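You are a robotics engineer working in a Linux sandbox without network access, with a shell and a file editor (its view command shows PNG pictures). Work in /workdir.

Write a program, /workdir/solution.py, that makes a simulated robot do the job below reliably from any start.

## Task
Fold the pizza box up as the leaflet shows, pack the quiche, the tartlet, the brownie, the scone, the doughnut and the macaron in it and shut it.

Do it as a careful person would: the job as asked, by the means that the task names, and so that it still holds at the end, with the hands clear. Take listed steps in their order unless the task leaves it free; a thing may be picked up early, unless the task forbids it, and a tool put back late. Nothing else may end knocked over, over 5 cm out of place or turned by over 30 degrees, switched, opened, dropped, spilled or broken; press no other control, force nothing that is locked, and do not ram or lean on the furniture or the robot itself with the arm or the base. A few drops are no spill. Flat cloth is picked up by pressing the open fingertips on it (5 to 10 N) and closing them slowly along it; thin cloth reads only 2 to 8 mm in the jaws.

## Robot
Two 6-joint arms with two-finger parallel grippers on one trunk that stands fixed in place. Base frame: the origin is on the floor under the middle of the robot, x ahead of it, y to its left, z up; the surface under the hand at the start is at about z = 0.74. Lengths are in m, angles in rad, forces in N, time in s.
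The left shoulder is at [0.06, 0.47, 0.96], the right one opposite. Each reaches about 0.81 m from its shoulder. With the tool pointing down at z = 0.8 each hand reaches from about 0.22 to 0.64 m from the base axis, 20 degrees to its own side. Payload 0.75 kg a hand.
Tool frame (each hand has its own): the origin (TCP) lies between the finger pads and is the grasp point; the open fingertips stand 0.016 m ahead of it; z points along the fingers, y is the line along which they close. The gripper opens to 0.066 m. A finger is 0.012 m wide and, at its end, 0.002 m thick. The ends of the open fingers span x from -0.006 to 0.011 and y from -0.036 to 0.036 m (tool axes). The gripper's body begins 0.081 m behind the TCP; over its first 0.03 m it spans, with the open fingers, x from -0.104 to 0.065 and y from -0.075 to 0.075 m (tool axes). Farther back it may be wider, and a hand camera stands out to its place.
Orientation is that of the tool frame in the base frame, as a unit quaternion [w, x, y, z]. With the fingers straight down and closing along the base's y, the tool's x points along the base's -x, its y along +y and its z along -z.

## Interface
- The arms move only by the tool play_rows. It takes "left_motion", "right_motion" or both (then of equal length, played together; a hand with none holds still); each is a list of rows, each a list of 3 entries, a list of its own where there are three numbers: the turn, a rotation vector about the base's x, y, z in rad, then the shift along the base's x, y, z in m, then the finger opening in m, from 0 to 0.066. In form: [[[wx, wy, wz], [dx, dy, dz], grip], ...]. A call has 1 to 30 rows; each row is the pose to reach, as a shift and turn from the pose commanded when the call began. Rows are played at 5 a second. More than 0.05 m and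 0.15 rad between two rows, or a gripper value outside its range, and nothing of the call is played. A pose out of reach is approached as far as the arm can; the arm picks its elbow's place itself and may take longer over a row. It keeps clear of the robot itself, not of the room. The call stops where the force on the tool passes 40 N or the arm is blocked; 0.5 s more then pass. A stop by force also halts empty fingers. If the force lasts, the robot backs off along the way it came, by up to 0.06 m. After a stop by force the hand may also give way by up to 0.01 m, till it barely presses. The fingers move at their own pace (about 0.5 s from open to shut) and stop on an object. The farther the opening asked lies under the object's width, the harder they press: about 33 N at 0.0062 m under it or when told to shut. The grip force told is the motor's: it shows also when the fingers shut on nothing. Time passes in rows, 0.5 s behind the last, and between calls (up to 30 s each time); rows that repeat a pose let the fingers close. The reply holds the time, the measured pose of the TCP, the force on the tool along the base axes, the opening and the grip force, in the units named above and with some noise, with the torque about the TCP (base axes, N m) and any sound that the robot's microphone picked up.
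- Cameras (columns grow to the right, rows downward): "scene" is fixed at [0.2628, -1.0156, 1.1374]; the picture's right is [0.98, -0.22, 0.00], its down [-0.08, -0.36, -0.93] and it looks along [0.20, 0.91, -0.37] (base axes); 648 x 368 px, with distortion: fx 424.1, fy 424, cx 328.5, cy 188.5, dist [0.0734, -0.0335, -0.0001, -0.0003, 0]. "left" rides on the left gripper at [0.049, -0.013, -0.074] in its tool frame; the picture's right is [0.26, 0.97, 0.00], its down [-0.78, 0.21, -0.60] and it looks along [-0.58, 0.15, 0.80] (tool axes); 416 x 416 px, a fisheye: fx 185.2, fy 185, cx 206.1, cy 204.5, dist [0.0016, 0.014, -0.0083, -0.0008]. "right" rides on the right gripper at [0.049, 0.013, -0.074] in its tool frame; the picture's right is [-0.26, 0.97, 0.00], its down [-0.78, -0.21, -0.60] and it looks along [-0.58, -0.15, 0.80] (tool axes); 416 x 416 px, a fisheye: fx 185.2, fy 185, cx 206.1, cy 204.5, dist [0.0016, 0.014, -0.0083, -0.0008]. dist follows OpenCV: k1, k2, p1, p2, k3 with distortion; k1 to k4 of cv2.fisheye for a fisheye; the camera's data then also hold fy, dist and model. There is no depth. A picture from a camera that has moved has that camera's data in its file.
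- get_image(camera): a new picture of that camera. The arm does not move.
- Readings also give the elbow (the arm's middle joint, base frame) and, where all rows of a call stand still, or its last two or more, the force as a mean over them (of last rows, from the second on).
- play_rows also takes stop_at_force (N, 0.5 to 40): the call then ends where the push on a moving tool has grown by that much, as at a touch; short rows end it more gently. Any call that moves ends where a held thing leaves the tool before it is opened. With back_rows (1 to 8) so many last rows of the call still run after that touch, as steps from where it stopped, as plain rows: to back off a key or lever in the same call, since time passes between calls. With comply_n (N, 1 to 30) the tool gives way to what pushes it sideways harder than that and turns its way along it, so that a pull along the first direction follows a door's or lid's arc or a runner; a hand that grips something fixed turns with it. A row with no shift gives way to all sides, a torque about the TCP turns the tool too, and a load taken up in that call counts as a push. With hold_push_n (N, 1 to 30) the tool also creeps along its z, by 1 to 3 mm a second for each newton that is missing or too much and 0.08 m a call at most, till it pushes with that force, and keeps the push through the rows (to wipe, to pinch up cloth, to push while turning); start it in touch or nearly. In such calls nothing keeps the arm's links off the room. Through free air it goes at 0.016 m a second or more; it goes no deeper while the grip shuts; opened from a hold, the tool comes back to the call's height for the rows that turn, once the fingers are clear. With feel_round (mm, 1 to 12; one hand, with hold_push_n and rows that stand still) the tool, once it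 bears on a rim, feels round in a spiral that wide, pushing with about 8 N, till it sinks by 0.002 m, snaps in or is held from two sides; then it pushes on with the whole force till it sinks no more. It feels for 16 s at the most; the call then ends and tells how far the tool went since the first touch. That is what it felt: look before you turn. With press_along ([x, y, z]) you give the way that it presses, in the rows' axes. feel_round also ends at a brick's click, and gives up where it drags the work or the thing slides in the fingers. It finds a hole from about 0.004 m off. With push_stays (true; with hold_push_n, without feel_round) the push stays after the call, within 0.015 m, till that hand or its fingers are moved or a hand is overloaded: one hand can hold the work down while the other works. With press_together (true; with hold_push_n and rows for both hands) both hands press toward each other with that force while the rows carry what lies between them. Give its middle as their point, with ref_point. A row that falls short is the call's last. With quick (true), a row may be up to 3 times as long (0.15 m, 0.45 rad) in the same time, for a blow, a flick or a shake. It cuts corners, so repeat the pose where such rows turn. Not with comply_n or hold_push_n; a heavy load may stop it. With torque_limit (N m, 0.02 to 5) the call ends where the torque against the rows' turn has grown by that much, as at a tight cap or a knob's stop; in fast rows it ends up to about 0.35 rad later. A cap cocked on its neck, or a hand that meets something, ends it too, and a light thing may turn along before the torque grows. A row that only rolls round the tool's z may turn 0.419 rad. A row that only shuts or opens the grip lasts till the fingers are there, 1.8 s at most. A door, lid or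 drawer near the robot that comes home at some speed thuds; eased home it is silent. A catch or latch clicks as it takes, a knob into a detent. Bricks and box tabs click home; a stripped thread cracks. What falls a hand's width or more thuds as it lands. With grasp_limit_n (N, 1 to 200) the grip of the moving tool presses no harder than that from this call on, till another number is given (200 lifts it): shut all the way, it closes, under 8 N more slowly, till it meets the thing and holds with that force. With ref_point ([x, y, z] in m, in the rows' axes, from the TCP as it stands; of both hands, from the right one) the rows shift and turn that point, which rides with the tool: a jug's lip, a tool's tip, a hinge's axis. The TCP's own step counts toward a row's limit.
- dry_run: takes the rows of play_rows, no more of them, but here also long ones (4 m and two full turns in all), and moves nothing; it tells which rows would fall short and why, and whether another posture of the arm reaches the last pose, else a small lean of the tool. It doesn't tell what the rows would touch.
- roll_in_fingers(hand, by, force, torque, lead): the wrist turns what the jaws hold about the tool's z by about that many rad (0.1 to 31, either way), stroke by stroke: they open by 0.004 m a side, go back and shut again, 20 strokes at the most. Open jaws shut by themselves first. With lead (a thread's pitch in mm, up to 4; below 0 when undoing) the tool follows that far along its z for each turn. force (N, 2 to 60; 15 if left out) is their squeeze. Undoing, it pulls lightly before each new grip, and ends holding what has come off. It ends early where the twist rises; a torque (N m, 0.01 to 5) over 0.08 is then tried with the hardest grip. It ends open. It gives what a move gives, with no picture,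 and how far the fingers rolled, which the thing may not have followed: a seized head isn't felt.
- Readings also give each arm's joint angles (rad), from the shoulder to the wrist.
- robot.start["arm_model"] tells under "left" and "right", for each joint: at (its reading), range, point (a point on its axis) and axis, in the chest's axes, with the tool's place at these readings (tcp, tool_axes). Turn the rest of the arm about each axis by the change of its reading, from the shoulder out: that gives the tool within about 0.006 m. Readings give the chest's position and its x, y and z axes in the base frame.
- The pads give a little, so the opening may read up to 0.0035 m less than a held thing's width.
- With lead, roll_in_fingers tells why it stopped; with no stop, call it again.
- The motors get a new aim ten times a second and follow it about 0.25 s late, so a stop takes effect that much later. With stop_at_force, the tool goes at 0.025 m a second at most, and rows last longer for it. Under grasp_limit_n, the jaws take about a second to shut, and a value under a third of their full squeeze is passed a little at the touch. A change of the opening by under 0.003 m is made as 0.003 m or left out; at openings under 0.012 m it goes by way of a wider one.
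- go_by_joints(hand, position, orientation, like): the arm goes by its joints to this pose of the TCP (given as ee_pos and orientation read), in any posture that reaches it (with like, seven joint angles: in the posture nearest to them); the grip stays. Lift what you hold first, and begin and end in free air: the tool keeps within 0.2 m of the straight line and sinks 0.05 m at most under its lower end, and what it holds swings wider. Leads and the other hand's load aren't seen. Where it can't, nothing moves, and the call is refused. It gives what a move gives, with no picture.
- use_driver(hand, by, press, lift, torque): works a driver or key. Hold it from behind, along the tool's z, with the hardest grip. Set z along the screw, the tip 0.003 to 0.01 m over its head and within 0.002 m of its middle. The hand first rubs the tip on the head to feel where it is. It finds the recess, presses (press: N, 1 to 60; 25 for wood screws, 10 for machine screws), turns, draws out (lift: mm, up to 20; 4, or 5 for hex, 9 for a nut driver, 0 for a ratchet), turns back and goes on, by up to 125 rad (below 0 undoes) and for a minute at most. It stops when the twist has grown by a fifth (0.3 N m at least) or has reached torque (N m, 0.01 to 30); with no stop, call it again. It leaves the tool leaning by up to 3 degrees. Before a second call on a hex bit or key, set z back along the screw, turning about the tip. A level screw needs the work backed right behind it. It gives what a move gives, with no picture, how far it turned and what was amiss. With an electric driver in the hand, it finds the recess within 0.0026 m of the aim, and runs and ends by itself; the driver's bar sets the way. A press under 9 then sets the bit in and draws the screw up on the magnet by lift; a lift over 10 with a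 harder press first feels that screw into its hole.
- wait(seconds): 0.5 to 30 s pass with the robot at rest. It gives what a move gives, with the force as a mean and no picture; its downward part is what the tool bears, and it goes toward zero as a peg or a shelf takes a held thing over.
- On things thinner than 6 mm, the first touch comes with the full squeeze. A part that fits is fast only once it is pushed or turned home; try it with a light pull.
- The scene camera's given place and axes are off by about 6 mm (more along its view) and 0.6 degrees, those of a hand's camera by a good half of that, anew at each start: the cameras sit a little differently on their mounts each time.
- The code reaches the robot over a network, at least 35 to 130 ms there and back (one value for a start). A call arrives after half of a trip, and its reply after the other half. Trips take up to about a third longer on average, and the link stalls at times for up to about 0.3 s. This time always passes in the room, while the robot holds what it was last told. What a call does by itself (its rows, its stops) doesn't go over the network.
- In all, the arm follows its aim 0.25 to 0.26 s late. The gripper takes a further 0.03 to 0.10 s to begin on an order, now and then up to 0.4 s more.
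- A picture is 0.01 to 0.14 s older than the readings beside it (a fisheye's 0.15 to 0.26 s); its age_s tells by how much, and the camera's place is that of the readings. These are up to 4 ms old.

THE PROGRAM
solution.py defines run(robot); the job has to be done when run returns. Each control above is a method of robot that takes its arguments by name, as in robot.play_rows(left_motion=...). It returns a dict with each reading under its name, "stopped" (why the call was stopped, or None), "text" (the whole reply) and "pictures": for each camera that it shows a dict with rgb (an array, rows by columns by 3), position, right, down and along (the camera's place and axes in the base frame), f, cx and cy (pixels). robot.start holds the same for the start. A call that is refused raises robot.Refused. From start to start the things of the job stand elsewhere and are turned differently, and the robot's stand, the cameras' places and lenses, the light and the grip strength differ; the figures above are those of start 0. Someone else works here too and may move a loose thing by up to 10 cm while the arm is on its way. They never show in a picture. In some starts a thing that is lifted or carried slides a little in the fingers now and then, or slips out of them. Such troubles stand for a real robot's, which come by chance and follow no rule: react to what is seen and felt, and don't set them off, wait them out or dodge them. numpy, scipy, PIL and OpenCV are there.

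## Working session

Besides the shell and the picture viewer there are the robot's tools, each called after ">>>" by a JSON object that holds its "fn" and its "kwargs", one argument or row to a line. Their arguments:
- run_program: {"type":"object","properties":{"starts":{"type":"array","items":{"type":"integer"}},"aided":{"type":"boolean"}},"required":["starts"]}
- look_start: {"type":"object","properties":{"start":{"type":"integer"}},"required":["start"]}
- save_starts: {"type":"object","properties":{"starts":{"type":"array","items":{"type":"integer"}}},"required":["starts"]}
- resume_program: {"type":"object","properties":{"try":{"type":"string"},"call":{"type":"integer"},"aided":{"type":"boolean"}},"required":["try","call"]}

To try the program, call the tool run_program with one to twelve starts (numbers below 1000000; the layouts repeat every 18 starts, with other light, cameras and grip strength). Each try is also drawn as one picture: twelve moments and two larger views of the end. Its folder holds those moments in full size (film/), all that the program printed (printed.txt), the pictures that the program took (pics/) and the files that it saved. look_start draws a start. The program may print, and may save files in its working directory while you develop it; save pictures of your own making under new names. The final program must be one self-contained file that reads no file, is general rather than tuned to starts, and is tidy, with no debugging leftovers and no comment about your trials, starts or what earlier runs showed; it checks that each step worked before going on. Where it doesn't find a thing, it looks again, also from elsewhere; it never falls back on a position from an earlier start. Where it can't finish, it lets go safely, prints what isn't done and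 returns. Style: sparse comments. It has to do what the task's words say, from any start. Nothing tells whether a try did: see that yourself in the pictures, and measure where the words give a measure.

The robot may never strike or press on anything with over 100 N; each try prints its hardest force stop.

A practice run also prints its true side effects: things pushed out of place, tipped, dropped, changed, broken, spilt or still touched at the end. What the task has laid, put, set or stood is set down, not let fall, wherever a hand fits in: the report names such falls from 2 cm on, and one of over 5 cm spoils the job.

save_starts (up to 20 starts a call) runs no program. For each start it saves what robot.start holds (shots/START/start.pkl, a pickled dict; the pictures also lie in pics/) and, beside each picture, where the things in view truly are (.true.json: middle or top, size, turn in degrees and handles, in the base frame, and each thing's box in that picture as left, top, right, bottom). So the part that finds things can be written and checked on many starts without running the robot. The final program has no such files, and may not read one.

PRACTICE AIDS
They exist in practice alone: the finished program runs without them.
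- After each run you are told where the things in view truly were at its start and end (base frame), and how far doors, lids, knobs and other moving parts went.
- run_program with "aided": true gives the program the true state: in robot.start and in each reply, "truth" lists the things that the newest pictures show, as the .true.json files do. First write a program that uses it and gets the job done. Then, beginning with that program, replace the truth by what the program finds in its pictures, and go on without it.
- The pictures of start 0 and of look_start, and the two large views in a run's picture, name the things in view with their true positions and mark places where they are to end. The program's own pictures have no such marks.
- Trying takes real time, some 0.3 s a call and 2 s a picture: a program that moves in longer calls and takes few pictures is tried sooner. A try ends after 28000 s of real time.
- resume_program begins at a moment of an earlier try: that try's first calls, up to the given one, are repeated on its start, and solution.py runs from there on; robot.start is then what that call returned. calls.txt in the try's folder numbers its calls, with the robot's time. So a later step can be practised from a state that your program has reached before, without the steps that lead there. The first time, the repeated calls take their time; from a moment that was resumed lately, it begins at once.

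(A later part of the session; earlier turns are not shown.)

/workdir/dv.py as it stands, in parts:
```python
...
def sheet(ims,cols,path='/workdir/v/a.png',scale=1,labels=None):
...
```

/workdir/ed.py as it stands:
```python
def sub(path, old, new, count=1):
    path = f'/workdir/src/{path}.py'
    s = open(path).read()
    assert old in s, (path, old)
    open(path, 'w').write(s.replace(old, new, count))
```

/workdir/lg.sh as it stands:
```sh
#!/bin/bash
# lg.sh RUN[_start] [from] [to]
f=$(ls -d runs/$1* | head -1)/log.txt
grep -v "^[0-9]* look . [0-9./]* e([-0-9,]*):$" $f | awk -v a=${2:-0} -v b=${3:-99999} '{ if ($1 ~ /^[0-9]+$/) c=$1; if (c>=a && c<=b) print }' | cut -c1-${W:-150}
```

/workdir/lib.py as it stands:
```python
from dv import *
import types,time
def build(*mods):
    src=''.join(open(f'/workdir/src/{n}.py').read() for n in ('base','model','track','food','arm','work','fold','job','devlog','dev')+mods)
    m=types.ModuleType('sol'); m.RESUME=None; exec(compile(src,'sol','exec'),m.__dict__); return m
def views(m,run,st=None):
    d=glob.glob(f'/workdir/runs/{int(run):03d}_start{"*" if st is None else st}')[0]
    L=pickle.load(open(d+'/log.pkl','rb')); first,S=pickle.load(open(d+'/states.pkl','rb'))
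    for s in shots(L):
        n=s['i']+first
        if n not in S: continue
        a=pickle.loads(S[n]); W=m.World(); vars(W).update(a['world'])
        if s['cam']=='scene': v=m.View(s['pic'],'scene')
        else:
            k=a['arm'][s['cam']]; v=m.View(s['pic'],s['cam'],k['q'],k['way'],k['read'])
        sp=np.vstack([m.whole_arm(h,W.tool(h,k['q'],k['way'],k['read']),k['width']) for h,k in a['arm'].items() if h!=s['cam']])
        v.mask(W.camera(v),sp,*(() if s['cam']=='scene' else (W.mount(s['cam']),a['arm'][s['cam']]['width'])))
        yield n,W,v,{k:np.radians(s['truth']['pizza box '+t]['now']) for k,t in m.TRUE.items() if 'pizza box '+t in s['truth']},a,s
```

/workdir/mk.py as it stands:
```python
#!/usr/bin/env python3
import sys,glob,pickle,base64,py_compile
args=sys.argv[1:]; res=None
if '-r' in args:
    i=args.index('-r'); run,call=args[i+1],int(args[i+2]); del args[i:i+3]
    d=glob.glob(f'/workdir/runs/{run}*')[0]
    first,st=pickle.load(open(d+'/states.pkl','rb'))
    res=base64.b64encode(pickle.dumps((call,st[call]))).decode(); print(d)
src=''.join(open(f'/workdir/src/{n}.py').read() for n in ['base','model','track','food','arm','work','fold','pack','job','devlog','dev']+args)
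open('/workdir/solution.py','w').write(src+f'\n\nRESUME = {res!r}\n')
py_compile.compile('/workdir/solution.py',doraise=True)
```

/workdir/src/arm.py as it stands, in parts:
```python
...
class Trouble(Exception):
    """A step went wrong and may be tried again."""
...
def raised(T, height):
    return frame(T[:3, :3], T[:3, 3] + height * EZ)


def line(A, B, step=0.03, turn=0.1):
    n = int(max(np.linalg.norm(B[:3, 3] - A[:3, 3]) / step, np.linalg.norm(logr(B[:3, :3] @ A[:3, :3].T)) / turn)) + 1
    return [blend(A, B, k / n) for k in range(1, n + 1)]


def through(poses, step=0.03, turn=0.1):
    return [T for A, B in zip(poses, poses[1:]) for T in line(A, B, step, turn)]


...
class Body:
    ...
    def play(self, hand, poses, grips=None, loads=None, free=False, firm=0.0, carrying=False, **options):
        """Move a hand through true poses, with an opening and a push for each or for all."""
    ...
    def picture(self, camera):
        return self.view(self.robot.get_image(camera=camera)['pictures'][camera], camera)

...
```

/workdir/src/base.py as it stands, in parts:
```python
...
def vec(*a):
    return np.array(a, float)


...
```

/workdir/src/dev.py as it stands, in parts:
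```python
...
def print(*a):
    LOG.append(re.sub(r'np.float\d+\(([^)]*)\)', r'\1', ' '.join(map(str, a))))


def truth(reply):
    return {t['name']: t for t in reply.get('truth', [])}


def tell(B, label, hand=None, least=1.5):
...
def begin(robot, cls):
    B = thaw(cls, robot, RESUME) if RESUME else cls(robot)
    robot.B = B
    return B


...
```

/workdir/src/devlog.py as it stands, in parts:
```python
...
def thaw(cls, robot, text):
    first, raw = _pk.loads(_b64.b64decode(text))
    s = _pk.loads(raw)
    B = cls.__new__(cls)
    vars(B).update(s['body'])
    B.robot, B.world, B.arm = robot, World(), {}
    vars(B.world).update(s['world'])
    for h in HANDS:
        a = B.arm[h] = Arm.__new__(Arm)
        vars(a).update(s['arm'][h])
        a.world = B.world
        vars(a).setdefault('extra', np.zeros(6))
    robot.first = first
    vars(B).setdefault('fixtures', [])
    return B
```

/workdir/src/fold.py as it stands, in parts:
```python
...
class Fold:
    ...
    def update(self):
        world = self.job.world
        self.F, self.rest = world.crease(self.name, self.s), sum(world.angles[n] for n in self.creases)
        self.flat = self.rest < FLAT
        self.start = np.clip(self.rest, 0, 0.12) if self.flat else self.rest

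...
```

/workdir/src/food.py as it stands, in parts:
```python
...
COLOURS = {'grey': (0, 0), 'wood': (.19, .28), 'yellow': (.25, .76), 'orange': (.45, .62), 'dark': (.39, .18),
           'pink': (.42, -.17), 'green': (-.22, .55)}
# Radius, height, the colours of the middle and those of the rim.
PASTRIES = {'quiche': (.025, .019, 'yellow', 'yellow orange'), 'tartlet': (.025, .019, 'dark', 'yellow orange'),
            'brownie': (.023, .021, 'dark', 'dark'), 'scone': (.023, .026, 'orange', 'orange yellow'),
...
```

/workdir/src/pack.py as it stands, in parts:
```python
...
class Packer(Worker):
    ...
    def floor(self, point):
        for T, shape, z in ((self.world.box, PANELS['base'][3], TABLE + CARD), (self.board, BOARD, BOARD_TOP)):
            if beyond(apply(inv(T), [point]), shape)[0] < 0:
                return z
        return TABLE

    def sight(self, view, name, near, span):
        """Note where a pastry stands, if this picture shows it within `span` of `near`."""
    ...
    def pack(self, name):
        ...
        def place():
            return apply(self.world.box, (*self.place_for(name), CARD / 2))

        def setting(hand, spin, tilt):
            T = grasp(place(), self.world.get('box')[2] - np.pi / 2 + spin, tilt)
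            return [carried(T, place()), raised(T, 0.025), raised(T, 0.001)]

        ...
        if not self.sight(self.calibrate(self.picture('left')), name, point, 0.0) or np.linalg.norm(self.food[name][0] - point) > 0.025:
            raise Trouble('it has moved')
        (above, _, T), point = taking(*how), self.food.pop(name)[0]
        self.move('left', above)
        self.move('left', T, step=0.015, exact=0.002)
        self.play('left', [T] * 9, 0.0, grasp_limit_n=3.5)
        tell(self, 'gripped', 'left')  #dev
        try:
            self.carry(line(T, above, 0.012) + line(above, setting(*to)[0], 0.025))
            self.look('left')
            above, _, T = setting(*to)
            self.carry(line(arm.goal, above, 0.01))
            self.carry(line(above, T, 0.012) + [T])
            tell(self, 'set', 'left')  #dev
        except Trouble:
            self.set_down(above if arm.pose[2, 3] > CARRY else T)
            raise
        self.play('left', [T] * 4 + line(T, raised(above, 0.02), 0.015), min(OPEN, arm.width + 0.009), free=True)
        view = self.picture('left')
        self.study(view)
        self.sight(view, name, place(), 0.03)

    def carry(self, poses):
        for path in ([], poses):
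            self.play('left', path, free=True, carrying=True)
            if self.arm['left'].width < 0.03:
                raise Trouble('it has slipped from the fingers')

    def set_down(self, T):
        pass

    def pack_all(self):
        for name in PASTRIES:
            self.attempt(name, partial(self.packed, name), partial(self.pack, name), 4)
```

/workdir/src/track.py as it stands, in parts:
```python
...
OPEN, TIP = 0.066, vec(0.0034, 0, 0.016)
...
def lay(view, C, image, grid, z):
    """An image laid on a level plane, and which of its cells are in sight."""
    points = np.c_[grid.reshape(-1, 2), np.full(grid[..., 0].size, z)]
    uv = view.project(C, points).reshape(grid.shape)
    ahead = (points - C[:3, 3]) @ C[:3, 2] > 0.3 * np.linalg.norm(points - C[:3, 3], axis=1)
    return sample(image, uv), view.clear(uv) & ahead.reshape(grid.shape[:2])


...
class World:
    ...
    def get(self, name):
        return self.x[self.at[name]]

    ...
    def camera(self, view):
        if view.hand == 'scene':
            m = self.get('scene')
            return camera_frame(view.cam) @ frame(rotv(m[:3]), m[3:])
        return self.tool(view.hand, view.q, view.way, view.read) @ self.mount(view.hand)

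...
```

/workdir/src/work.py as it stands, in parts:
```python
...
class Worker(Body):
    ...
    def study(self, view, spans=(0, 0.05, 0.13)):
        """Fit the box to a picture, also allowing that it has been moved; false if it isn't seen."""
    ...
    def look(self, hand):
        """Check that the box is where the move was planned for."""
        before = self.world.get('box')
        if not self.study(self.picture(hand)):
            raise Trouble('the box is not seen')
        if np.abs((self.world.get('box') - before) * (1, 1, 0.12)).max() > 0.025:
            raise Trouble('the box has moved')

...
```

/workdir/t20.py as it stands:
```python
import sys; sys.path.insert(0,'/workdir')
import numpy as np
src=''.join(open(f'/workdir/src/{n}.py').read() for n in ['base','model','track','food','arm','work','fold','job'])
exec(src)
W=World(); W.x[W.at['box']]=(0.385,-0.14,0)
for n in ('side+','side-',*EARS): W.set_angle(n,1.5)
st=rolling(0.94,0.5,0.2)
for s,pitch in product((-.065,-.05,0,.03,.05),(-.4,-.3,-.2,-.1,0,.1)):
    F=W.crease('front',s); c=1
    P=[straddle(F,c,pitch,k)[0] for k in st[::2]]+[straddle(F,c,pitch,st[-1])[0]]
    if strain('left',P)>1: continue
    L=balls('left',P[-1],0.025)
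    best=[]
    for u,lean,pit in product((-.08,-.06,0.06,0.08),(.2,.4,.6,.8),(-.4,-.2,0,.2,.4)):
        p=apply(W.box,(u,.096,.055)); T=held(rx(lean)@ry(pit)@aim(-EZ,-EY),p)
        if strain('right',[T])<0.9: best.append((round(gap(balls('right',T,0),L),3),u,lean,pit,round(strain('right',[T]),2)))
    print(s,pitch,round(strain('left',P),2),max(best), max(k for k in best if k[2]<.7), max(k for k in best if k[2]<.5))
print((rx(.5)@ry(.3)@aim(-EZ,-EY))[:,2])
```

>>> {"fn": "resume_program", "kwargs": {
  "try": "065_start3",
  "call": 686,
  "aided": true
}}

```text
start 3: the program ran to its end; ended at 1129 s after 0 calls; force stops 0; side effects: none; picture: runs/066_start3/film.png
truly, at the start (base frame, m): pizza box middle [0.416, -0.166, 0.741], turned 151.0 degrees; quiche middle [0.541, 0.125, 0.759], turned 76.0 degrees; pizza box inside top [0.415, -0.168, 0.743], turned 151.0 degrees; tartlet middle [0.561, 0.205, 0.759], turned 76.0 degrees; brownie middle [0.461, 0.145, 0.76], turned 76.0 degrees; scone middle [0.481, 0.225, 0.763], turned 76.0 degrees; doughnut middle [0.382, 0.165, 0.761], turned 76.0 degrees; macaron middle [0.402, 0.245, 0.761], turned 76.0 degrees; pizza box right side middle [0.309, -0.107, 0.741], turned to 0.0 degrees (shut 90.0, open 0.0); pizza box right front ear middle [0.371, 0.004, 0.741], turned to 0.0 degrees (shut 90.0, open 0.0); pizza box right back ear middle [0.248, -0.218, 0.741], turned to 0.0 degrees (shut 90.0, open 0.0); pizza box front wall middle [0.477, -0.055, 0.741], turned to -0.0 degrees (shut 90.0, open 0.0); pizza box wall top middle [0.49, -0.03, 0.741], turned to -0.0 degrees (shut 90.0, open 0.0); pastry board middle [0.471, 0.185, 0.745], turned 76.0 degrees; pizza box inner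 wall middle [0.504, -0.006, 0.741], turned to 0.0 degrees (shut 90.0, open 0.0); pizza box back wall middle [0.354, -0.277, 0.741], turned to -0.0 degrees (shut 90.0, open 0.0)
truly, at the end (base frame, m): pizza box middle [0.371, -0.091, 0.741], turned 177.0 degrees; quiche middle [0.541, 0.125, 0.759], turned 76.0 degrees; pizza box inside top [0.371, -0.093, 0.743], turned 177.0 degrees; tartlet middle [0.561, 0.205, 0.759], turned 76.0 degrees; brownie middle [0.461, 0.145, 0.76], turned 76.0 degrees; scone middle [0.481, 0.225, 0.763], turned 76.0 degrees; doughnut middle [0.382, 0.165, 0.761], turned 76.0 degrees; macaron middle [0.402, 0.245, 0.761], turned 76.0 degrees; pizza box lid flap middle [0.356, -0.438, 0.813], turned to 53.0 degrees (shut 90.0, open 0.0); pizza box wall top middle [0.376, 0.007, 0.792], turned to 81.3 degrees (shut 90.0, open 0.0); pizza box inner wall middle [0.376, 0.004, 0.768], turned to 97.7 degrees (shut 90.0, open 0.0); pizza box front wall middle [0.376, 0.011, 0.767], turned to 89.5 degrees (shut 90.0, open 0.0); pizza box right front ear middle [0.308, 0.01, 0.767], turned to 89.6 degrees (shut 90.0, open 0.0); pizza box left front ear middle [0.444, 0.004, 0.767], turned to 89.6 degrees (shut 90.0, open 0.0); pizza box lid middle [0.36, -0.336, 0.773], turned to 1.2 degrees (shut 90.0, open 0.0); pizza box left lid wing middle [0.452, -0.339, 0.793], turned to 90.7 degrees (shut 90.0, open 0.0)
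truly, parts that move: pizza box right side turns from 90 (shut) to 0 (open) degrees: 0 at the start, 0 to 89.1 on the way, 89 at the end; pizza box right front ear turns from 90 (shut) to 0 (open) degrees: 0 at the start, 0 to 89.6 on the way, 89.6 at the end; pizza box right back ear turns from 90 (shut) to 0 (open) degrees: 0 at the start, 0 to 87.6 on the way, 87.1 at the end; pizza box front wall turns from 90 (shut) to 0 (open) degrees: -0 at the start, -0 to 89.5 on the way, 89.5 at the end; pizza box wall top turns from 90 (shut) to 0 (open) degrees: -0 at the start, -0 to 81.8 on the way, 81.3 at the end; pizza box inner wall turns from 90 (shut) to 0 (open) degrees: 0 at the start, 0 to 97.7 on the way, 97.7 at the end; pizza box back wall turns from 90 (shut) to 0 (open) degrees: -0 at the start, -0.4 to 0.2 on the way, -0 at the end; pizza box left side turns from 90 (shut) to 0 (open) degrees: 88.8 at the start, 88.8 to 88.8 on the way, 88.8 at the end
686 calls, cpu 0
Traceback (most recent call last):
  File "solution.py", line 2141, in run
    job(robot)
    ~~~^^^^^^^
  File "solution.py", line 2162, in job
    B.pack_all()
    ~~~~~~~~~~^^
  File "solution.py", line 1686, in pack_all
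    self.attempt(name, partial(self.packed, name), partial(self.pack, name), 4)
                       ~~~~~~~^^^^^^^^^^^^^^^^^^^
TypeError: the first argument must be callable
```

```bash
cd /workdir; cat > /tmp/p.py <<'EOF'
import sys; sys.path.insert(0,'/workdir')
from ed import sub
s = open('/workdir/src/pack.py').read()
i, j = s.index("        try:\n"), s.index("    def pack_all")
new = '''        try:
            self.carry(line(T, above, 0.012) + line(above, setting(*to)[0], 0.025))
            self.look('left')
        except Trouble:
            if arm.width > 0.03:
                self.set_down(above, T)
            raise
        self.set_down(*setting(*to)[::2])
        view = self.picture('left')
        self.study(view)
        self.sight(view, name, place(), 0.03)

    def carry(self, poses):
        for path in ([], poses):
            self.play('left', path, free=True, carrying=True)
            if self.arm['left'].width < 0.03:
                raise Trouble('it has slipped from the fingers')

    def set_down(self, above, T):
        arm = self.arm['left']
        self.carry(through([arm.goal, raised(arm.goal, above[2, 3] - arm.goal[2, 3]), above], 0.02))
        self.carry(line(above, T, 0.012) + [T])
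        tell(self, 'set', 'left')  #dev
        self.play('left', [T] * 4 + line(T, raised(above, 0.02), 0.015), min(OPEN, arm.width + 0.009), free=True)

'''
open('/workdir/src/pack.py','w').write(s[:i]+new+s[j:])
sub('devlog', "    vars(B).update(s['body'])\n", "    s['body'].pop('packed', None)\n    vars(B).update(s['body'])\n")
EOF
python3 /tmp/p.py; sed -i "s/'fold','job'/'fold','pack','job'/" lib.py t20.py; ./mk.py m2 -r 065 686
```

```text
/workdir/runs/065_start3
```

>>> {"fn": "resume_program", "kwargs": {
  "try": "065_start3",
  "call": 686,
  "aided": true
}}

```text
start 3: the program ran to its end; ended at 1146 s after 11 calls; force stops 0; side effects: bake quiche is still touched; picture: runs/067_start3/film.png
truly, at the start (base frame, m): pizza box middle [0.416, -0.166, 0.741], turned 151.0 degrees; quiche middle [0.541, 0.125, 0.759], turned 76.0 degrees; pizza box inside top [0.415, -0.168, 0.743], turned 151.0 degrees; tartlet middle [0.561, 0.205, 0.759], turned 76.0 degrees; brownie middle [0.461, 0.145, 0.76], turned 76.0 degrees; scone middle [0.481, 0.225, 0.763], turned 76.0 degrees; doughnut middle [0.382, 0.165, 0.761], turned 76.0 degrees; macaron middle [0.402, 0.245, 0.761], turned 76.0 degrees; pizza box right side middle [0.309, -0.107, 0.741], turned to 0.0 degrees (shut 90.0, open 0.0); pizza box right front ear middle [0.371, 0.004, 0.741], turned to 0.0 degrees (shut 90.0, open 0.0); pizza box right back ear middle [0.248, -0.218, 0.741], turned to 0.0 degrees (shut 90.0, open 0.0); pizza box front wall middle [0.477, -0.055, 0.741], turned to -0.0 degrees (shut 90.0, open 0.0); pizza box wall top middle [0.49, -0.03, 0.741], turned to -0.0 degrees (shut 90.0, open 0.0); pastry board middle [0.471, 0.185, 0.745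], turned 76.0 degrees; pizza box inner wall middle [0.504, -0.006, 0.741], turned to 0.0 degrees (shut 90.0, open 0.0); pizza box back wall middle [0.354, -0.277, 0.741], turned to -0.0 degrees (shut 90.0, open 0.0)
truly, at the end (base frame, m): pizza box middle [0.371, -0.091, 0.741], turned 177.0 degrees; quiche middle [0.541, 0.123, 0.76], turned 76.0 degrees; pizza box inside top [0.371, -0.093, 0.743], turned 177.0 degrees; tartlet middle [0.561, 0.205, 0.759], turned 76.0 degrees; brownie middle [0.461, 0.145, 0.76], turned 76.0 degrees; scone middle [0.481, 0.225, 0.763], turned 76.0 degrees; doughnut middle [0.382, 0.165, 0.761], turned 76.0 degrees; pastry board middle [0.471, 0.185, 0.745], turned 76.0 degrees; pizza box right lid wing middle [0.27, -0.33, 0.793], turned to 95.3 degrees (shut 90.0, open 0.0); pizza box front wall middle [0.376, 0.011, 0.767], turned to 89.5 degrees (shut 90.0, open 0.0); pizza box wall top middle [0.376, 0.007, 0.792], turned to 81.3 degrees (shut 90.0, open 0.0); pizza box inner wall middle [0.376, 0.004, 0.768], turned to 97.7 degrees (shut 90.0, open 0.0); pizza box lid flap middle [0.356, -0.438, 0.813], turned to 53.0 degrees (shut 90.0, open 0.0); pizza box lid middle [0.36, -0.336, 0.773], turned to 1.2 degrees (shut 90.0, open 0.0); pizza box left side middle [0.468, -0.095, 0.767], turned to 88.8 degrees (shut 90.0, open 0.0); pizza box left lid wing middle [0.452, -0.339, 0.793], turned to 90.7 degrees (shut 90.0, open 0.0)
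truly, parts that move: pizza box right side turns from 90 (shut) to 0 (open) degrees: 0 at the start, 0 to 89 on the way, 89 at the end; pizza box right front ear turns from 90 (shut) to 0 (open) degrees: 0 at the start, 0 to 89.6 on the way, 89.6 at the end; pizza box right back ear turns from 90 (shut) to 0 (open) degrees: 0 at the start, 0 to 87 on the way, 87 at the end; pizza box front wall turns from 90 (shut) to 0 (open) degrees: -0 at the start, -0 to 89.5 on the way, 89.5 at the end; pizza box wall top turns from 90 (shut) to 0 (open) degrees: -0 at the start, -0 to 81.3 on the way, 81.3 at the end; pizza box inner wall turns from 90 (shut) to 0 (open) degrees: 0 at the start, 0 to 97.7 on the way, 97.7 at the end; pizza box back wall turns from 90 (shut) to 0 (open) degrees: -0 at the start, -0 to -0 on the way, -0 at the end; pizza box lid flap turns from 90 (shut) to 0 (open) degrees: 53 at the start, 53 to 53 on the way, 53 at the end
697 calls, cpu 4
Traceback (most recent call last):
  File "solution.py", line 2143, in run
    job(robot)
    ~~~^^^^^^^
  File "solution.py", line 2164, in job
    B.pack_all()
    ~~~~~~~~~~^^
  File "solution.py", line 1687, in pack_all
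    self.attempt(name, partial(self.packed, name), partial(self.pack, name), 4)
    ~~~~~~~~~~~~^^^^^^^^^^^^^^^^^^^^^^^^^^^^^^^^^^^^^^^^^^^^^^^^^^^^^^^^^^^^^^^
  File "solution.py", line 1207, in attempt
    action()
    ~~~~~~^^
  File "solution.py", line 1661, in pack
    self.carry(line(T, above, 0.012) + line(above, setting(*to)[0], 0.025))
    ~~~~~~~~~~^^^^^^^^^^^^^^^^^^^^^^^^^^^^^^^^^^^^^^^^^^^^^^^^^^^^^^^^^^^^^
  File "solution.py", line 1674, in carry
    self.play('left', path, free=True, carrying=True)
    ~~~~~~~~~^^^^^^^^^^^^^^^^^^^^^^^^^^^^^^^^^^^^^^^^
  File "solution.py", line 960, in play
    arm.learn(before)
              ^^^^^^
UnboundLocalError: cannot access local variable 'before' where it is not associated with a value
```

```bash
cd /workdir; cat > /tmp/p.py <<'EOF'
import sys; sys.path.insert(0,'/workdir')
from ed import sub
sub('pack', """        for path in ([], poses):
            self.play('left', path, free=True, carrying=True)
            if self.arm['left'].width < 0.03:
                raise Trouble('it has slipped from the fingers')
""", """        if self.arm['left'].width > 0.03:
            self.play('left', poses, free=True, carrying=True)
        if self.arm['left'].width <= 0.03:
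            raise Trouble('it has slipped from the fingers')
""")
EOF
python3 /tmp/p.py; ./mk.py m2 -r 065 686; ./lg.sh 067 | cut -c1-120 | head -24
```

```text
/workdir/runs/065_start3
691 see quiche 0.94 (544,134,750) e(3,9) z759 tilt0
691 see tartlet 0.70 (553,222,750) e(-8,17) z759 tilt0
691 see brownie 0.96 (465,150,750) e(4,5) z760 tilt0 turn e3
691 see scone 0.97 (483,231,750) e(2,6) z763 tilt0
691 see doughnut 0.99 (385,174,750) e(3,9) z761 tilt0
691 see macaron 1.00 (403,252,750) e(1,7) z761 tilt0
691 == quiche: fe+=90 be-=87 w+=91 w-=95 top=81 flap=53 box(371,-91,741,-3,t0)
  chose left 0.3 0.75 cost 1.87 strain 1.01
  chose left -0.01 0.68 cost 0.23 strain 0.00
694 see quiche 1.00 (536,132,750) e(-5,7) z759 tilt0
697 gripped: front=90 inner=98 l(-1,-0,-1) w48 g4 F(2,-1,0)
Traceback (most recent call last):
  File "solution.py", line 2143, in run
    job(robot)
    ~~~^^^^^^^
  File "solution.py", line 2164, in job
    B.pack_all()
    ~~~~~~~~~~^^
  File "solution.py", line 1687, in pack_all
    self.attempt(name, partial(self.packed, name), partial(self.pack, name), 4)
    ~~~~~~~~~~~~^^^^^^^^^^^^^^^^^^^^^^^^^^^^^^^^^^^^^^^^^^^^^^^^^^^^^^^^^^^^^^^
  File "solution.py", line 1207, in attempt
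    action()
    ~~~~~~^^
```

>>> {"fn": "resume_program", "kwargs": {
  "try": "065_start3",
  "call": 686,
  "aided": true
}}

```text
start 3: the program ran to its end; ended at 1204 s after 53 calls; force stops 0; side effects: none; picture: runs/068_start3/film.png
truly, at the start (base frame, m): pizza box middle [0.416, -0.166, 0.741], turned 151.0 degrees; quiche middle [0.541, 0.125, 0.759], turned 76.0 degrees; pizza box inside top [0.415, -0.168, 0.743], turned 151.0 degrees; tartlet middle [0.561, 0.205, 0.759], turned 76.0 degrees; brownie middle [0.461, 0.145, 0.76], turned 76.0 degrees; scone middle [0.481, 0.225, 0.763], turned 76.0 degrees; doughnut middle [0.382, 0.165, 0.761], turned 76.0 degrees; macaron middle [0.402, 0.245, 0.761], turned 76.0 degrees; pizza box right side middle [0.309, -0.107, 0.741], turned to 0.0 degrees (shut 90.0, open 0.0); pizza box right front ear middle [0.371, 0.004, 0.741], turned to 0.0 degrees (shut 90.0, open 0.0); pizza box right back ear middle [0.248, -0.218, 0.741], turned to 0.0 degrees (shut 90.0, open 0.0); pizza box front wall middle [0.477, -0.055, 0.741], turned to -0.0 degrees (shut 90.0, open 0.0); pizza box wall top middle [0.49, -0.03, 0.741], turned to -0.0 degrees (shut 90.0, open 0.0); pastry board middle [0.471, 0.185, 0.745], turned 76.0 degrees; pizza box inner wall middle [0.504, -0.006, 0.741], turned to 0.0 degrees (shut 90.0, open 0.0); pizza box back wall middle [0.354, -0.277, 0.741], turned to -0.0 degrees (shut 90.0, open 0.0)
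truly, at the end (base frame, m): pizza box middle [0.371, -0.091, 0.741], turned 177.0 degrees; quiche middle [0.407, -0.156, 0.752], turned 3.0 degrees; pizza box inside top [0.371, -0.093, 0.743], turned 177.0 degrees; tartlet middle [0.561, 0.205, 0.759], turned 76.0 degrees; brownie middle [0.461, 0.145, 0.76], turned 76.0 degrees; scone middle [0.481, 0.225, 0.763], turned 76.0 degrees; doughnut middle [0.382, 0.165, 0.761], turned 76.0 degrees; macaron middle [0.402, 0.245, 0.761], turned 76.0 degrees; pastry board middle [0.471, 0.185, 0.745], turned 76.0 degrees; pizza box right lid wing middle [0.27, -0.33, 0.793], turned to 95.3 degrees (shut 90.0, open 0.0); pizza box lid flap middle [0.356, -0.438, 0.813], turned to 53.0 degrees (shut 90.0, open 0.0); pizza box lid middle [0.36, -0.336, 0.773], turned to 1.2 degrees (shut 90.0, open 0.0); pizza box left lid wing middle [0.452, -0.339, 0.793], turned to 90.7 degrees (shut 90.0, open 0.0); pizza box right back ear middle [0.298, -0.187, 0.767], turned to 87.0 degrees (shut 90.0, open 0.0); pizza box wall top middle [0.376, 0.007, 0.792], turned to 81.3 degrees (shut 90.0, open 0.0); pizza box front wall middle [0.376, 0.011, 0.767], turned to 89.5 degrees (shut 90.0, open 0.0)
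truly, parts that move: pizza box right side turns from 90 (shut) to 0 (open) degrees: 0 at the start, 0 to 89 on the way, 89 at the end; pizza box right front ear turns from 90 (shut) to 0 (open) degrees: 0 at the start, 0 to 89.6 on the way, 89.6 at the end; pizza box right back ear turns from 90 (shut) to 0 (open) degrees: 0 at the start, 0 to 87 on the way, 87 at the end; pizza box front wall turns from 90 (shut) to 0 (open) degrees: -0 at the start, -0 to 89.5 on the way, 89.5 at the end; pizza box wall top turns from 90 (shut) to 0 (open) degrees: -0 at the start, -0 to 81.3 on the way, 81.3 at the end; pizza box inner wall turns from 90 (shut) to 0 (open) degrees: 0 at the start, 0 to 97.7 on the way, 97.7 at the end; pizza box back wall turns from 90 (shut) to 0 (open) degrees: -0 at the start, -0 to 11.6 on the way, 11.6 at the end; pizza box lid flap turns from 90 (shut) to 0 (open) degrees: 53 at the start, 53 to 53 on the way, 53 at the end
739 calls, cpu 17
tartlet: it has moved
tartlet: it has moved
tartlet: it has moved
Traceback (most recent call last):
  File "solution.py", line 2143, in run
    job(robot)
    ~~~^^^^^^^
  File "solution.py", line 2164, in job
    B.pack_all()
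    ~~~~~~~~~~^^
  File "solution.py", line 1687, in pack_all
    self.attempt(name, partial(self.packed, name), partial(self.pack, name), 4)
    ~~~~~~~~~~~~^^^^^^^^^^^^^^^^^^^^^^^^^^^^^^^^^^^^^^^^^^^^^^^^^^^^^^^^^^^^^^^
  File "solution.py", line 1212, in attempt
    raise Failed(what)
<run_path>.Failed: tartlet
```

```bash
cd /workdir; ./lg.sh 068 692 | sed -E 's/\[(be|fe)[^]]*\] ?//g; s/\[top[^]]*\] ?//g' | cut -c1-120 | head -40; cat t7.py; python3 t7.py 068 691 694 700 704 709 712
```

```text
694 see quiche 1.00 (538,133,750) e(-3,8) z759 tilt0
697 gripped: front=90 inner=98 l(1,-1,0) w49 g2 F(-1,1,2)
699 look l 0.73/86 e(6,3,2) : s+=89 s-=89 be+=87 back=12
701 set: l(2,-0,1) w49 g3 F(-4,4,1)
703 look l 0.88/104 e(6,4,2) :
703 see quiche 0.98 (411,-148,743) e(4,8) z752 tilt0
703 == tartlet:
  chose left 0 0.68 cost 1.43 strain 0.83
  chose left 0.13 0.6 cost 0.23 strain 0.00
tartlet: it has moved
709 look l 0.81/287 e(4,5,2) : fe-=90
712 see tartlet 0.70 (554,223,750) e(-7,18) z759 tilt0
712 == tartlet:
  chose left 0 0.6 cost 1.38 strain 0.91
  chose left 0.14 0.6 cost 0.18 strain 0.00
tartlet: it has moved
718 look l 0.92/310 e(3,5,2) :
721 see tartlet 0.67 (553,224,750) e(-8,19) z759 tilt0
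721 == tartlet:
  chose left 0 0.6 cost 1.49 strain 0.89
  chose left 0.14 0.6 cost 0.18 strain 0.00
tartlet: it has moved
727 look l 0.95/309 e(2,5,2) :
730 see tartlet 0.61 (551,224,750) e(-10,19) z759 tilt0
730 == tartlet:
  chose left 0 0.6 cost 1.46 strain 0.89
  chose left 0.14 0.6 cost 0.18 strain 0.00
tartlet: it has moved
736 look l 0.94/312 e(3,5,2) :
739 see tartlet 0.66 (553,223,750) e(-8,18) z759 tilt0
Traceback (most recent call last):
  File "solution.py", line 2143, in run
    job(robot)
    ~~~^^^^^^^
  File "solution.py", line 2164, in job
    B.pack_all()
    ~~~~~~~~~~^^
  File "solution.py", line 1687, in pack_all
    self.attempt(name, partial(self.packed, name), partial(self.pack, name), 4)
    ~~~~~~~~~~~~^^^^^^^^^^^^^^^^^^^^^^^^^^^^^^^^^^^^^^^^^^^^^^^^^^^^^^^^^^^^^^^
import sys
from dv import *
L=load(sys.argv[1]); first=pickle.load(open(glob.glob(f'runs/{int(sys.argv[1]):03d}*/states.pkl')[0],'rb'))[0]
S=[s for s in shots(L) if len(sys.argv)<3 or str(s['i']+first) in sys.argv[2:]]
print([(s['i']+first,s['cam']) for s in shots(L)])
if len(sys.argv)>2: sheet([s['pic']['rgb'] for s in S],min(3,len(S)),labels=[s['i']+first for s in S])
[(691, 'left'), (694, 'left'), (699, 'left'), (703, 'left'), (706, 'left'), (709, 'left'), (712, 'left'), (715, 'left'), (718, 'left'), (721, 'left'), (724, 'left'), (727, 'left'), (730, 'left'), (733, 'left'), (736, 'left'), (739, 'left')]
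```

```bash
cd /workdir; python3 t7.py 068 691 694 699 703 706 715 >/dev/null
```

```text
(no output)
```

View /workdir/v/a.png

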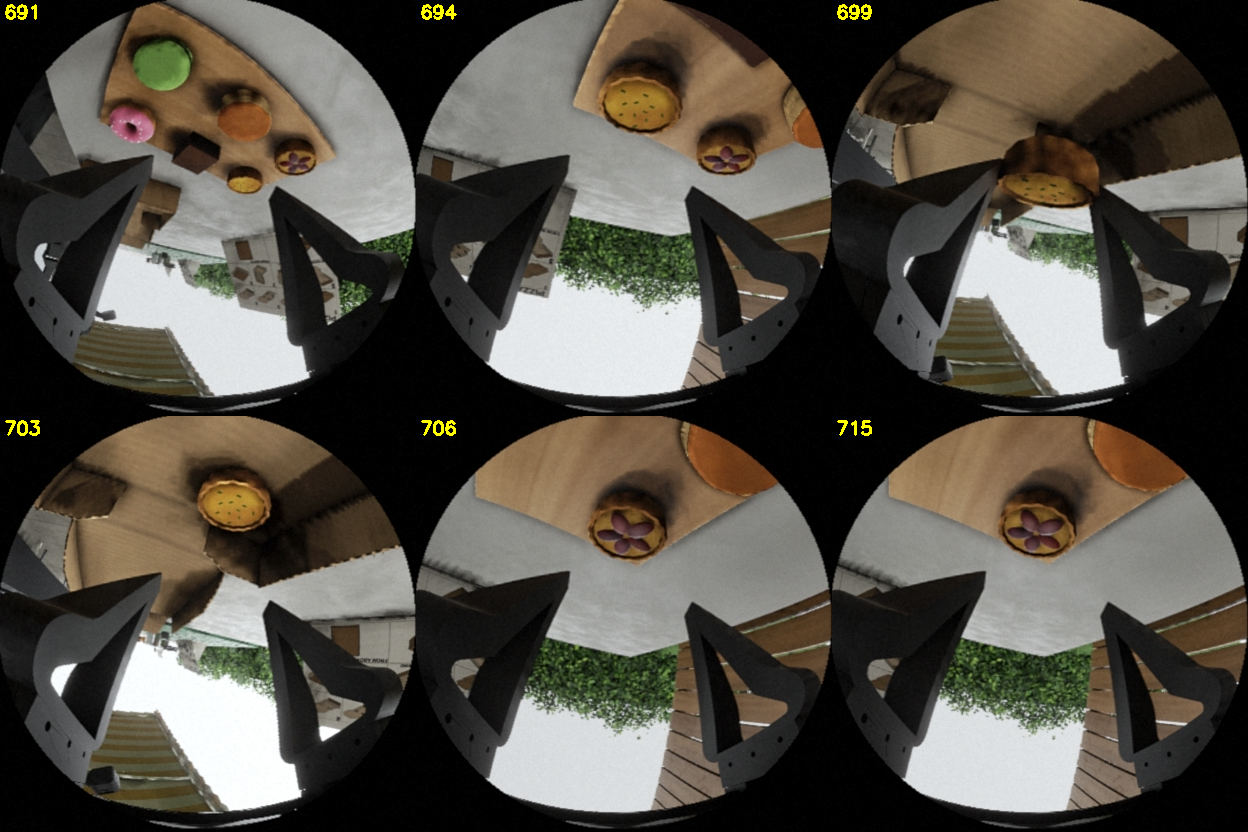

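```bash
cd /workdir; cat dv.py | head -50; cat lib.py; cat t14.py | head -40
```

```text
import sys;sys.path.insert(0,'/workdir/src')
import pickle,glob,numpy as np,cv2
np.set_printoptions(precision=4,suppress=True,linewidth=170)
def load(n,st=None):
    d=glob.glob(f'/workdir/runs/{int(n):03d}_start{"*" if st is None else st}')[0]
    return pickle.load(open(d+'/log.pkl','rb'))
def shots(L):
    out=[];last=L[0][2]
    for i,(name,kw,r,note) in enumerate(L):
        if 'clock' in r: last=r
        if name=='get_image':
            out.append(dict(i=i,cam=kw['camera'],pic=r['pictures'][kw['camera']],read=last,truth={t['name']:t for t in r.get('truth',[])},note=note))
    return out
def sheet(ims,cols,path='/workdir/v/a.png',scale=1,labels=None):
    ims=[cv2.resize(np.ascontiguousarray(i),None,fx=scale,fy=scale,interpolation=cv2.INTER_CUBIC if scale>=1 else cv2.INTER_AREA) for i in ims]
    H=max(i.shape[0] for i in ims);W=max(i.shape[1] for i in ims)
    rows=(len(ims)+cols-1)//cols
    S=np.zeros((rows*H,cols*W,3),np.uint8)
    for k,i in enumerate(ims):
        cv2.putText(i,str(k if labels is None else labels[k]),(4,18),0,0.6,(255,255,0),2)
        S[k//cols*H:k//cols*H+i.shape[0],k%cols*W:k%cols*W+i.shape[1]]=i
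    cv2.imwrite(path,S[:,:,::-1])
def scatter(x,y,c=None,xl=None,yl=None,W=300,H=230,grid=5):
    im=np.full((H,W,3),255,np.uint8);x=np.asarray(x,float);y=np.asarray(y,float)
    xl=xl or (x.min(),x.max());yl=yl or (y.min()-1,y.max()+1)
    px=lambda a:int((a-xl[0])/(xl[1]-xl[0])*(W-1));py=lambda a:int((yl[1]-a)/(yl[1]-yl[0])*(H-1))
    for g in np.arange(np.ceil(yl[0]/grid)*grid,yl[1],grid):
        cv2.line(im,(0,py(g)),(W,py(g)),(120,)*3 if g==0 else (220,)*3,1);cv2.putText(im,'%g'%g,(W-28,py(g)),0,.35,(0,0,0))
    cv2.line(im,(px(0),0),(px(0),H),(120,)*3,1);cv2.rectangle(im,(0,0),(W-1,H-1),(0,0,0))
    c=np.zeros(len(x)) if c is None else (np.asarray(c,float)-np.min(c))/(np.ptp(c)+1e-9)
    for a,b,k in zip(x,y,c): cv2.circle(im,(px(a),py(b)),2,(int(255*k),0,int(255*(1-k))),-1)
    return im
from dv import *
import types,time
def build(*mods):
    src=''.join(open(f'/workdir/src/{n}.py').read() for n in ('base','model','track','food','arm','work','fold','pack','job','devlog','dev')+mods)
    m=types.ModuleType('sol'); m.RESUME=None; exec(compile(src,'sol','exec'),m.__dict__); return m
def views(m,run,st=None):
    d=glob.glob(f'/workdir/runs/{int(run):03d}_start{"*" if st is None else st}')[0]
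    L=pickle.load(open(d+'/log.pkl','rb')); first,S=pickle.load(open(d+'/states.pkl','rb'))
    for s in shots(L):
        n=s['i']+first
        if n not in S: continue
        a=pickle.loads(S[n]); W=m.World(); vars(W).update(a['world'])
        if s['cam']=='scene': v=m.View(s['pic'],'scene')
        else:
            k=a['arm'][s['cam']]; v=m.View(s['pic'],s['cam'],k['q'],k['way'],k['read'])
        sp=np.vstack([m.whole_arm(h,W.tool(h,k['q'],k['way'],k['read']),k['width']) for h,k in a['arm'].items() if h!=s['cam']])
        v.mask(W.camera(v),sp,*(() if s['cam']=='scene' else (W.mount(s['cam']),a['arm'][s['cam']]['width'])))
        yield n,W,v,{k:np.radians(s['truth']['pizza box '+t]['now']) for k,t in m.TRUE.items() if 'pizza box '+t in s['truth']},a,s
from lib import *
m=build()
ims=[];lab=[]
for arg in sys.argv[1:]:
    run,call=arg.split(':'); run,_,st=run.partition('/')
    for n,W,v,T,a,s in views(m,run,st or None):
        if n==int(call):
            C,(p,pts,uv,nn,g,t,cr,free)=W.marks(v,W.frames(),True)
            im=cv2.resize(np.clip(v.cam['rgb']*1.25,0,255).astype(np.uint8),None,fx=1.5,fy=1.5,interpolation=cv2.INTER_CUBIC).copy()
            e=cv2.Canny(cv2.resize(v.robot*255,None,fx=1.5,fy=1.5),50,100)>0; im[e]=(255,0,0)
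            for (x,y),f in zip(uv*1.5+.25,free): cv2.circle(im,(int(x),int(y)),1,(0,255,0) if f else (0,0,255),-1)
            ims.append(im[:520]);lab.append(arg)
sheet(ims,2,labels=lab)
```

```bash
cd /workdir; cat > t24.py <<'EOF'
from lib import *
m=build()
ims=[]
pal=np.array([(128,128,128),(200,170,130),(255,230,0),(255,120,0),(70,30,20),(255,100,200),(0,200,0)],np.uint8)
for n,W,v,T,a,s in views(m,sys.argv[1]):
    if str(n) in sys.argv[2:]:
        C=W.camera(v); name=min((k for k in m.PASTRIES if k in s['truth']),key=lambda k:np.linalg.norm(np.array(s['truth'][k]['centre'])-C[:3,3]-0.05*C[:3,2]))
        c=np.array(s['truth'][name]['centre'])
        steps=np.arange(-.075,.075,.0005); grid=np.stack(np.meshgrid(steps,steps),-1)+c[:2]
        rgb,seen=m.lay(v,C,v.rgb,grid,c[2]+0.006)
        hue=-np.diff(np.log(rgb+6),axis=2)
        near=np.argmin([np.linalg.norm((hue-k)*(1.4,1),axis=2) for k in m.COLOURS.values()],0)
        ims+= [rgb.clip(0,255).astype(np.uint8), pal[near]*seen[...,None]]
        print(n,name,(v.cam['rgb'].reshape(-1,3).mean(0)/v.rgb.reshape(-1,3).mean(0)).round(3))
sheet(ims,4)
EOF
python3 t24.py 068 691 694 703 706
```

```text
691 macaron [1.    1.007 0.991]
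694 quiche [1.002 1.007 0.988]
703 quiche [1.008 1.01  0.982]
706 scone [1.003 1.007 0.987]
```

View /workdir/v/a.png

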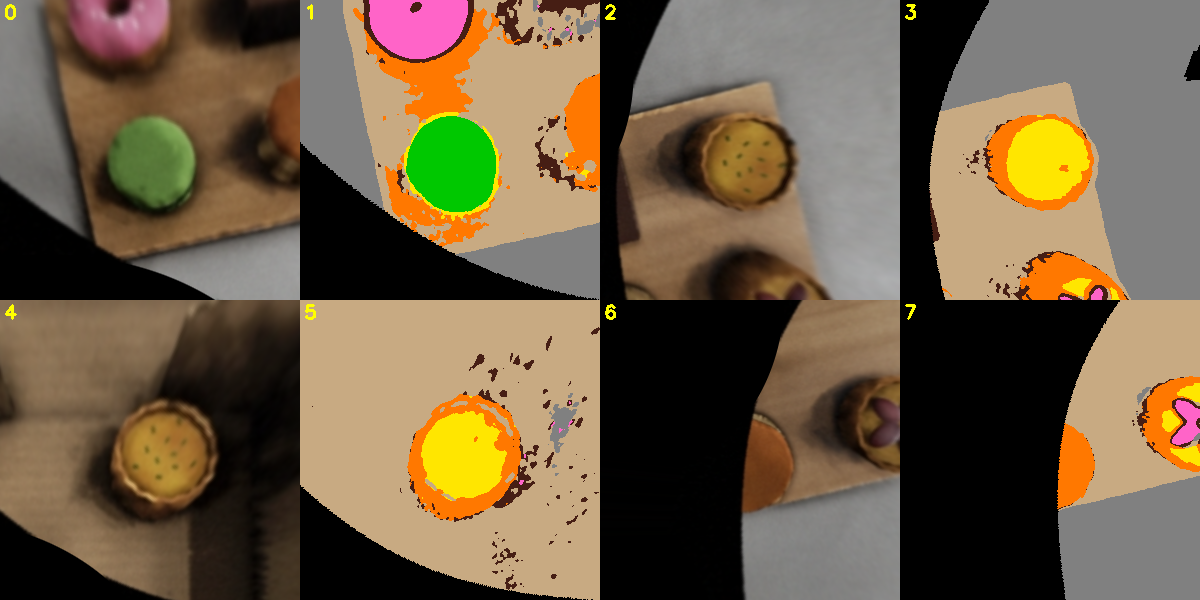

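```bash
cd /workdir; sed -i "s/'tartlet': (.025, .019, 'dark', /'tartlet': (.025, .019, 'dark pink', /" src/food.py
cat > src/m3.py <<'EOF'


class Dev(Job):
    def sight(self, view, name, near, span):
        ok = super().sight(view, name, near, span)
        t = truth(self.robot.log[-1][2]).get(name)
        if not ok and t and np.linalg.norm(np.subtract(t['centre'], near)[:2]) < span + 0.04:
            print(self.robot.count, 'MISSED', name)
            p = np.array(t['centre'])
            self.food[name] = vec(*(p[:2] + (0.003, 0.006)), self.floor(p)), np.radians(t['yaw'])
            return True
        return ok

    def put(self, near, far, y, room):
        super().put(near, far, y, 0.235)


def job(robot):
    B = begin(robot, Dev)
    B.begin()
    B.pack_all()
EOF
./mk.py m3
```

```text
(no output)
```

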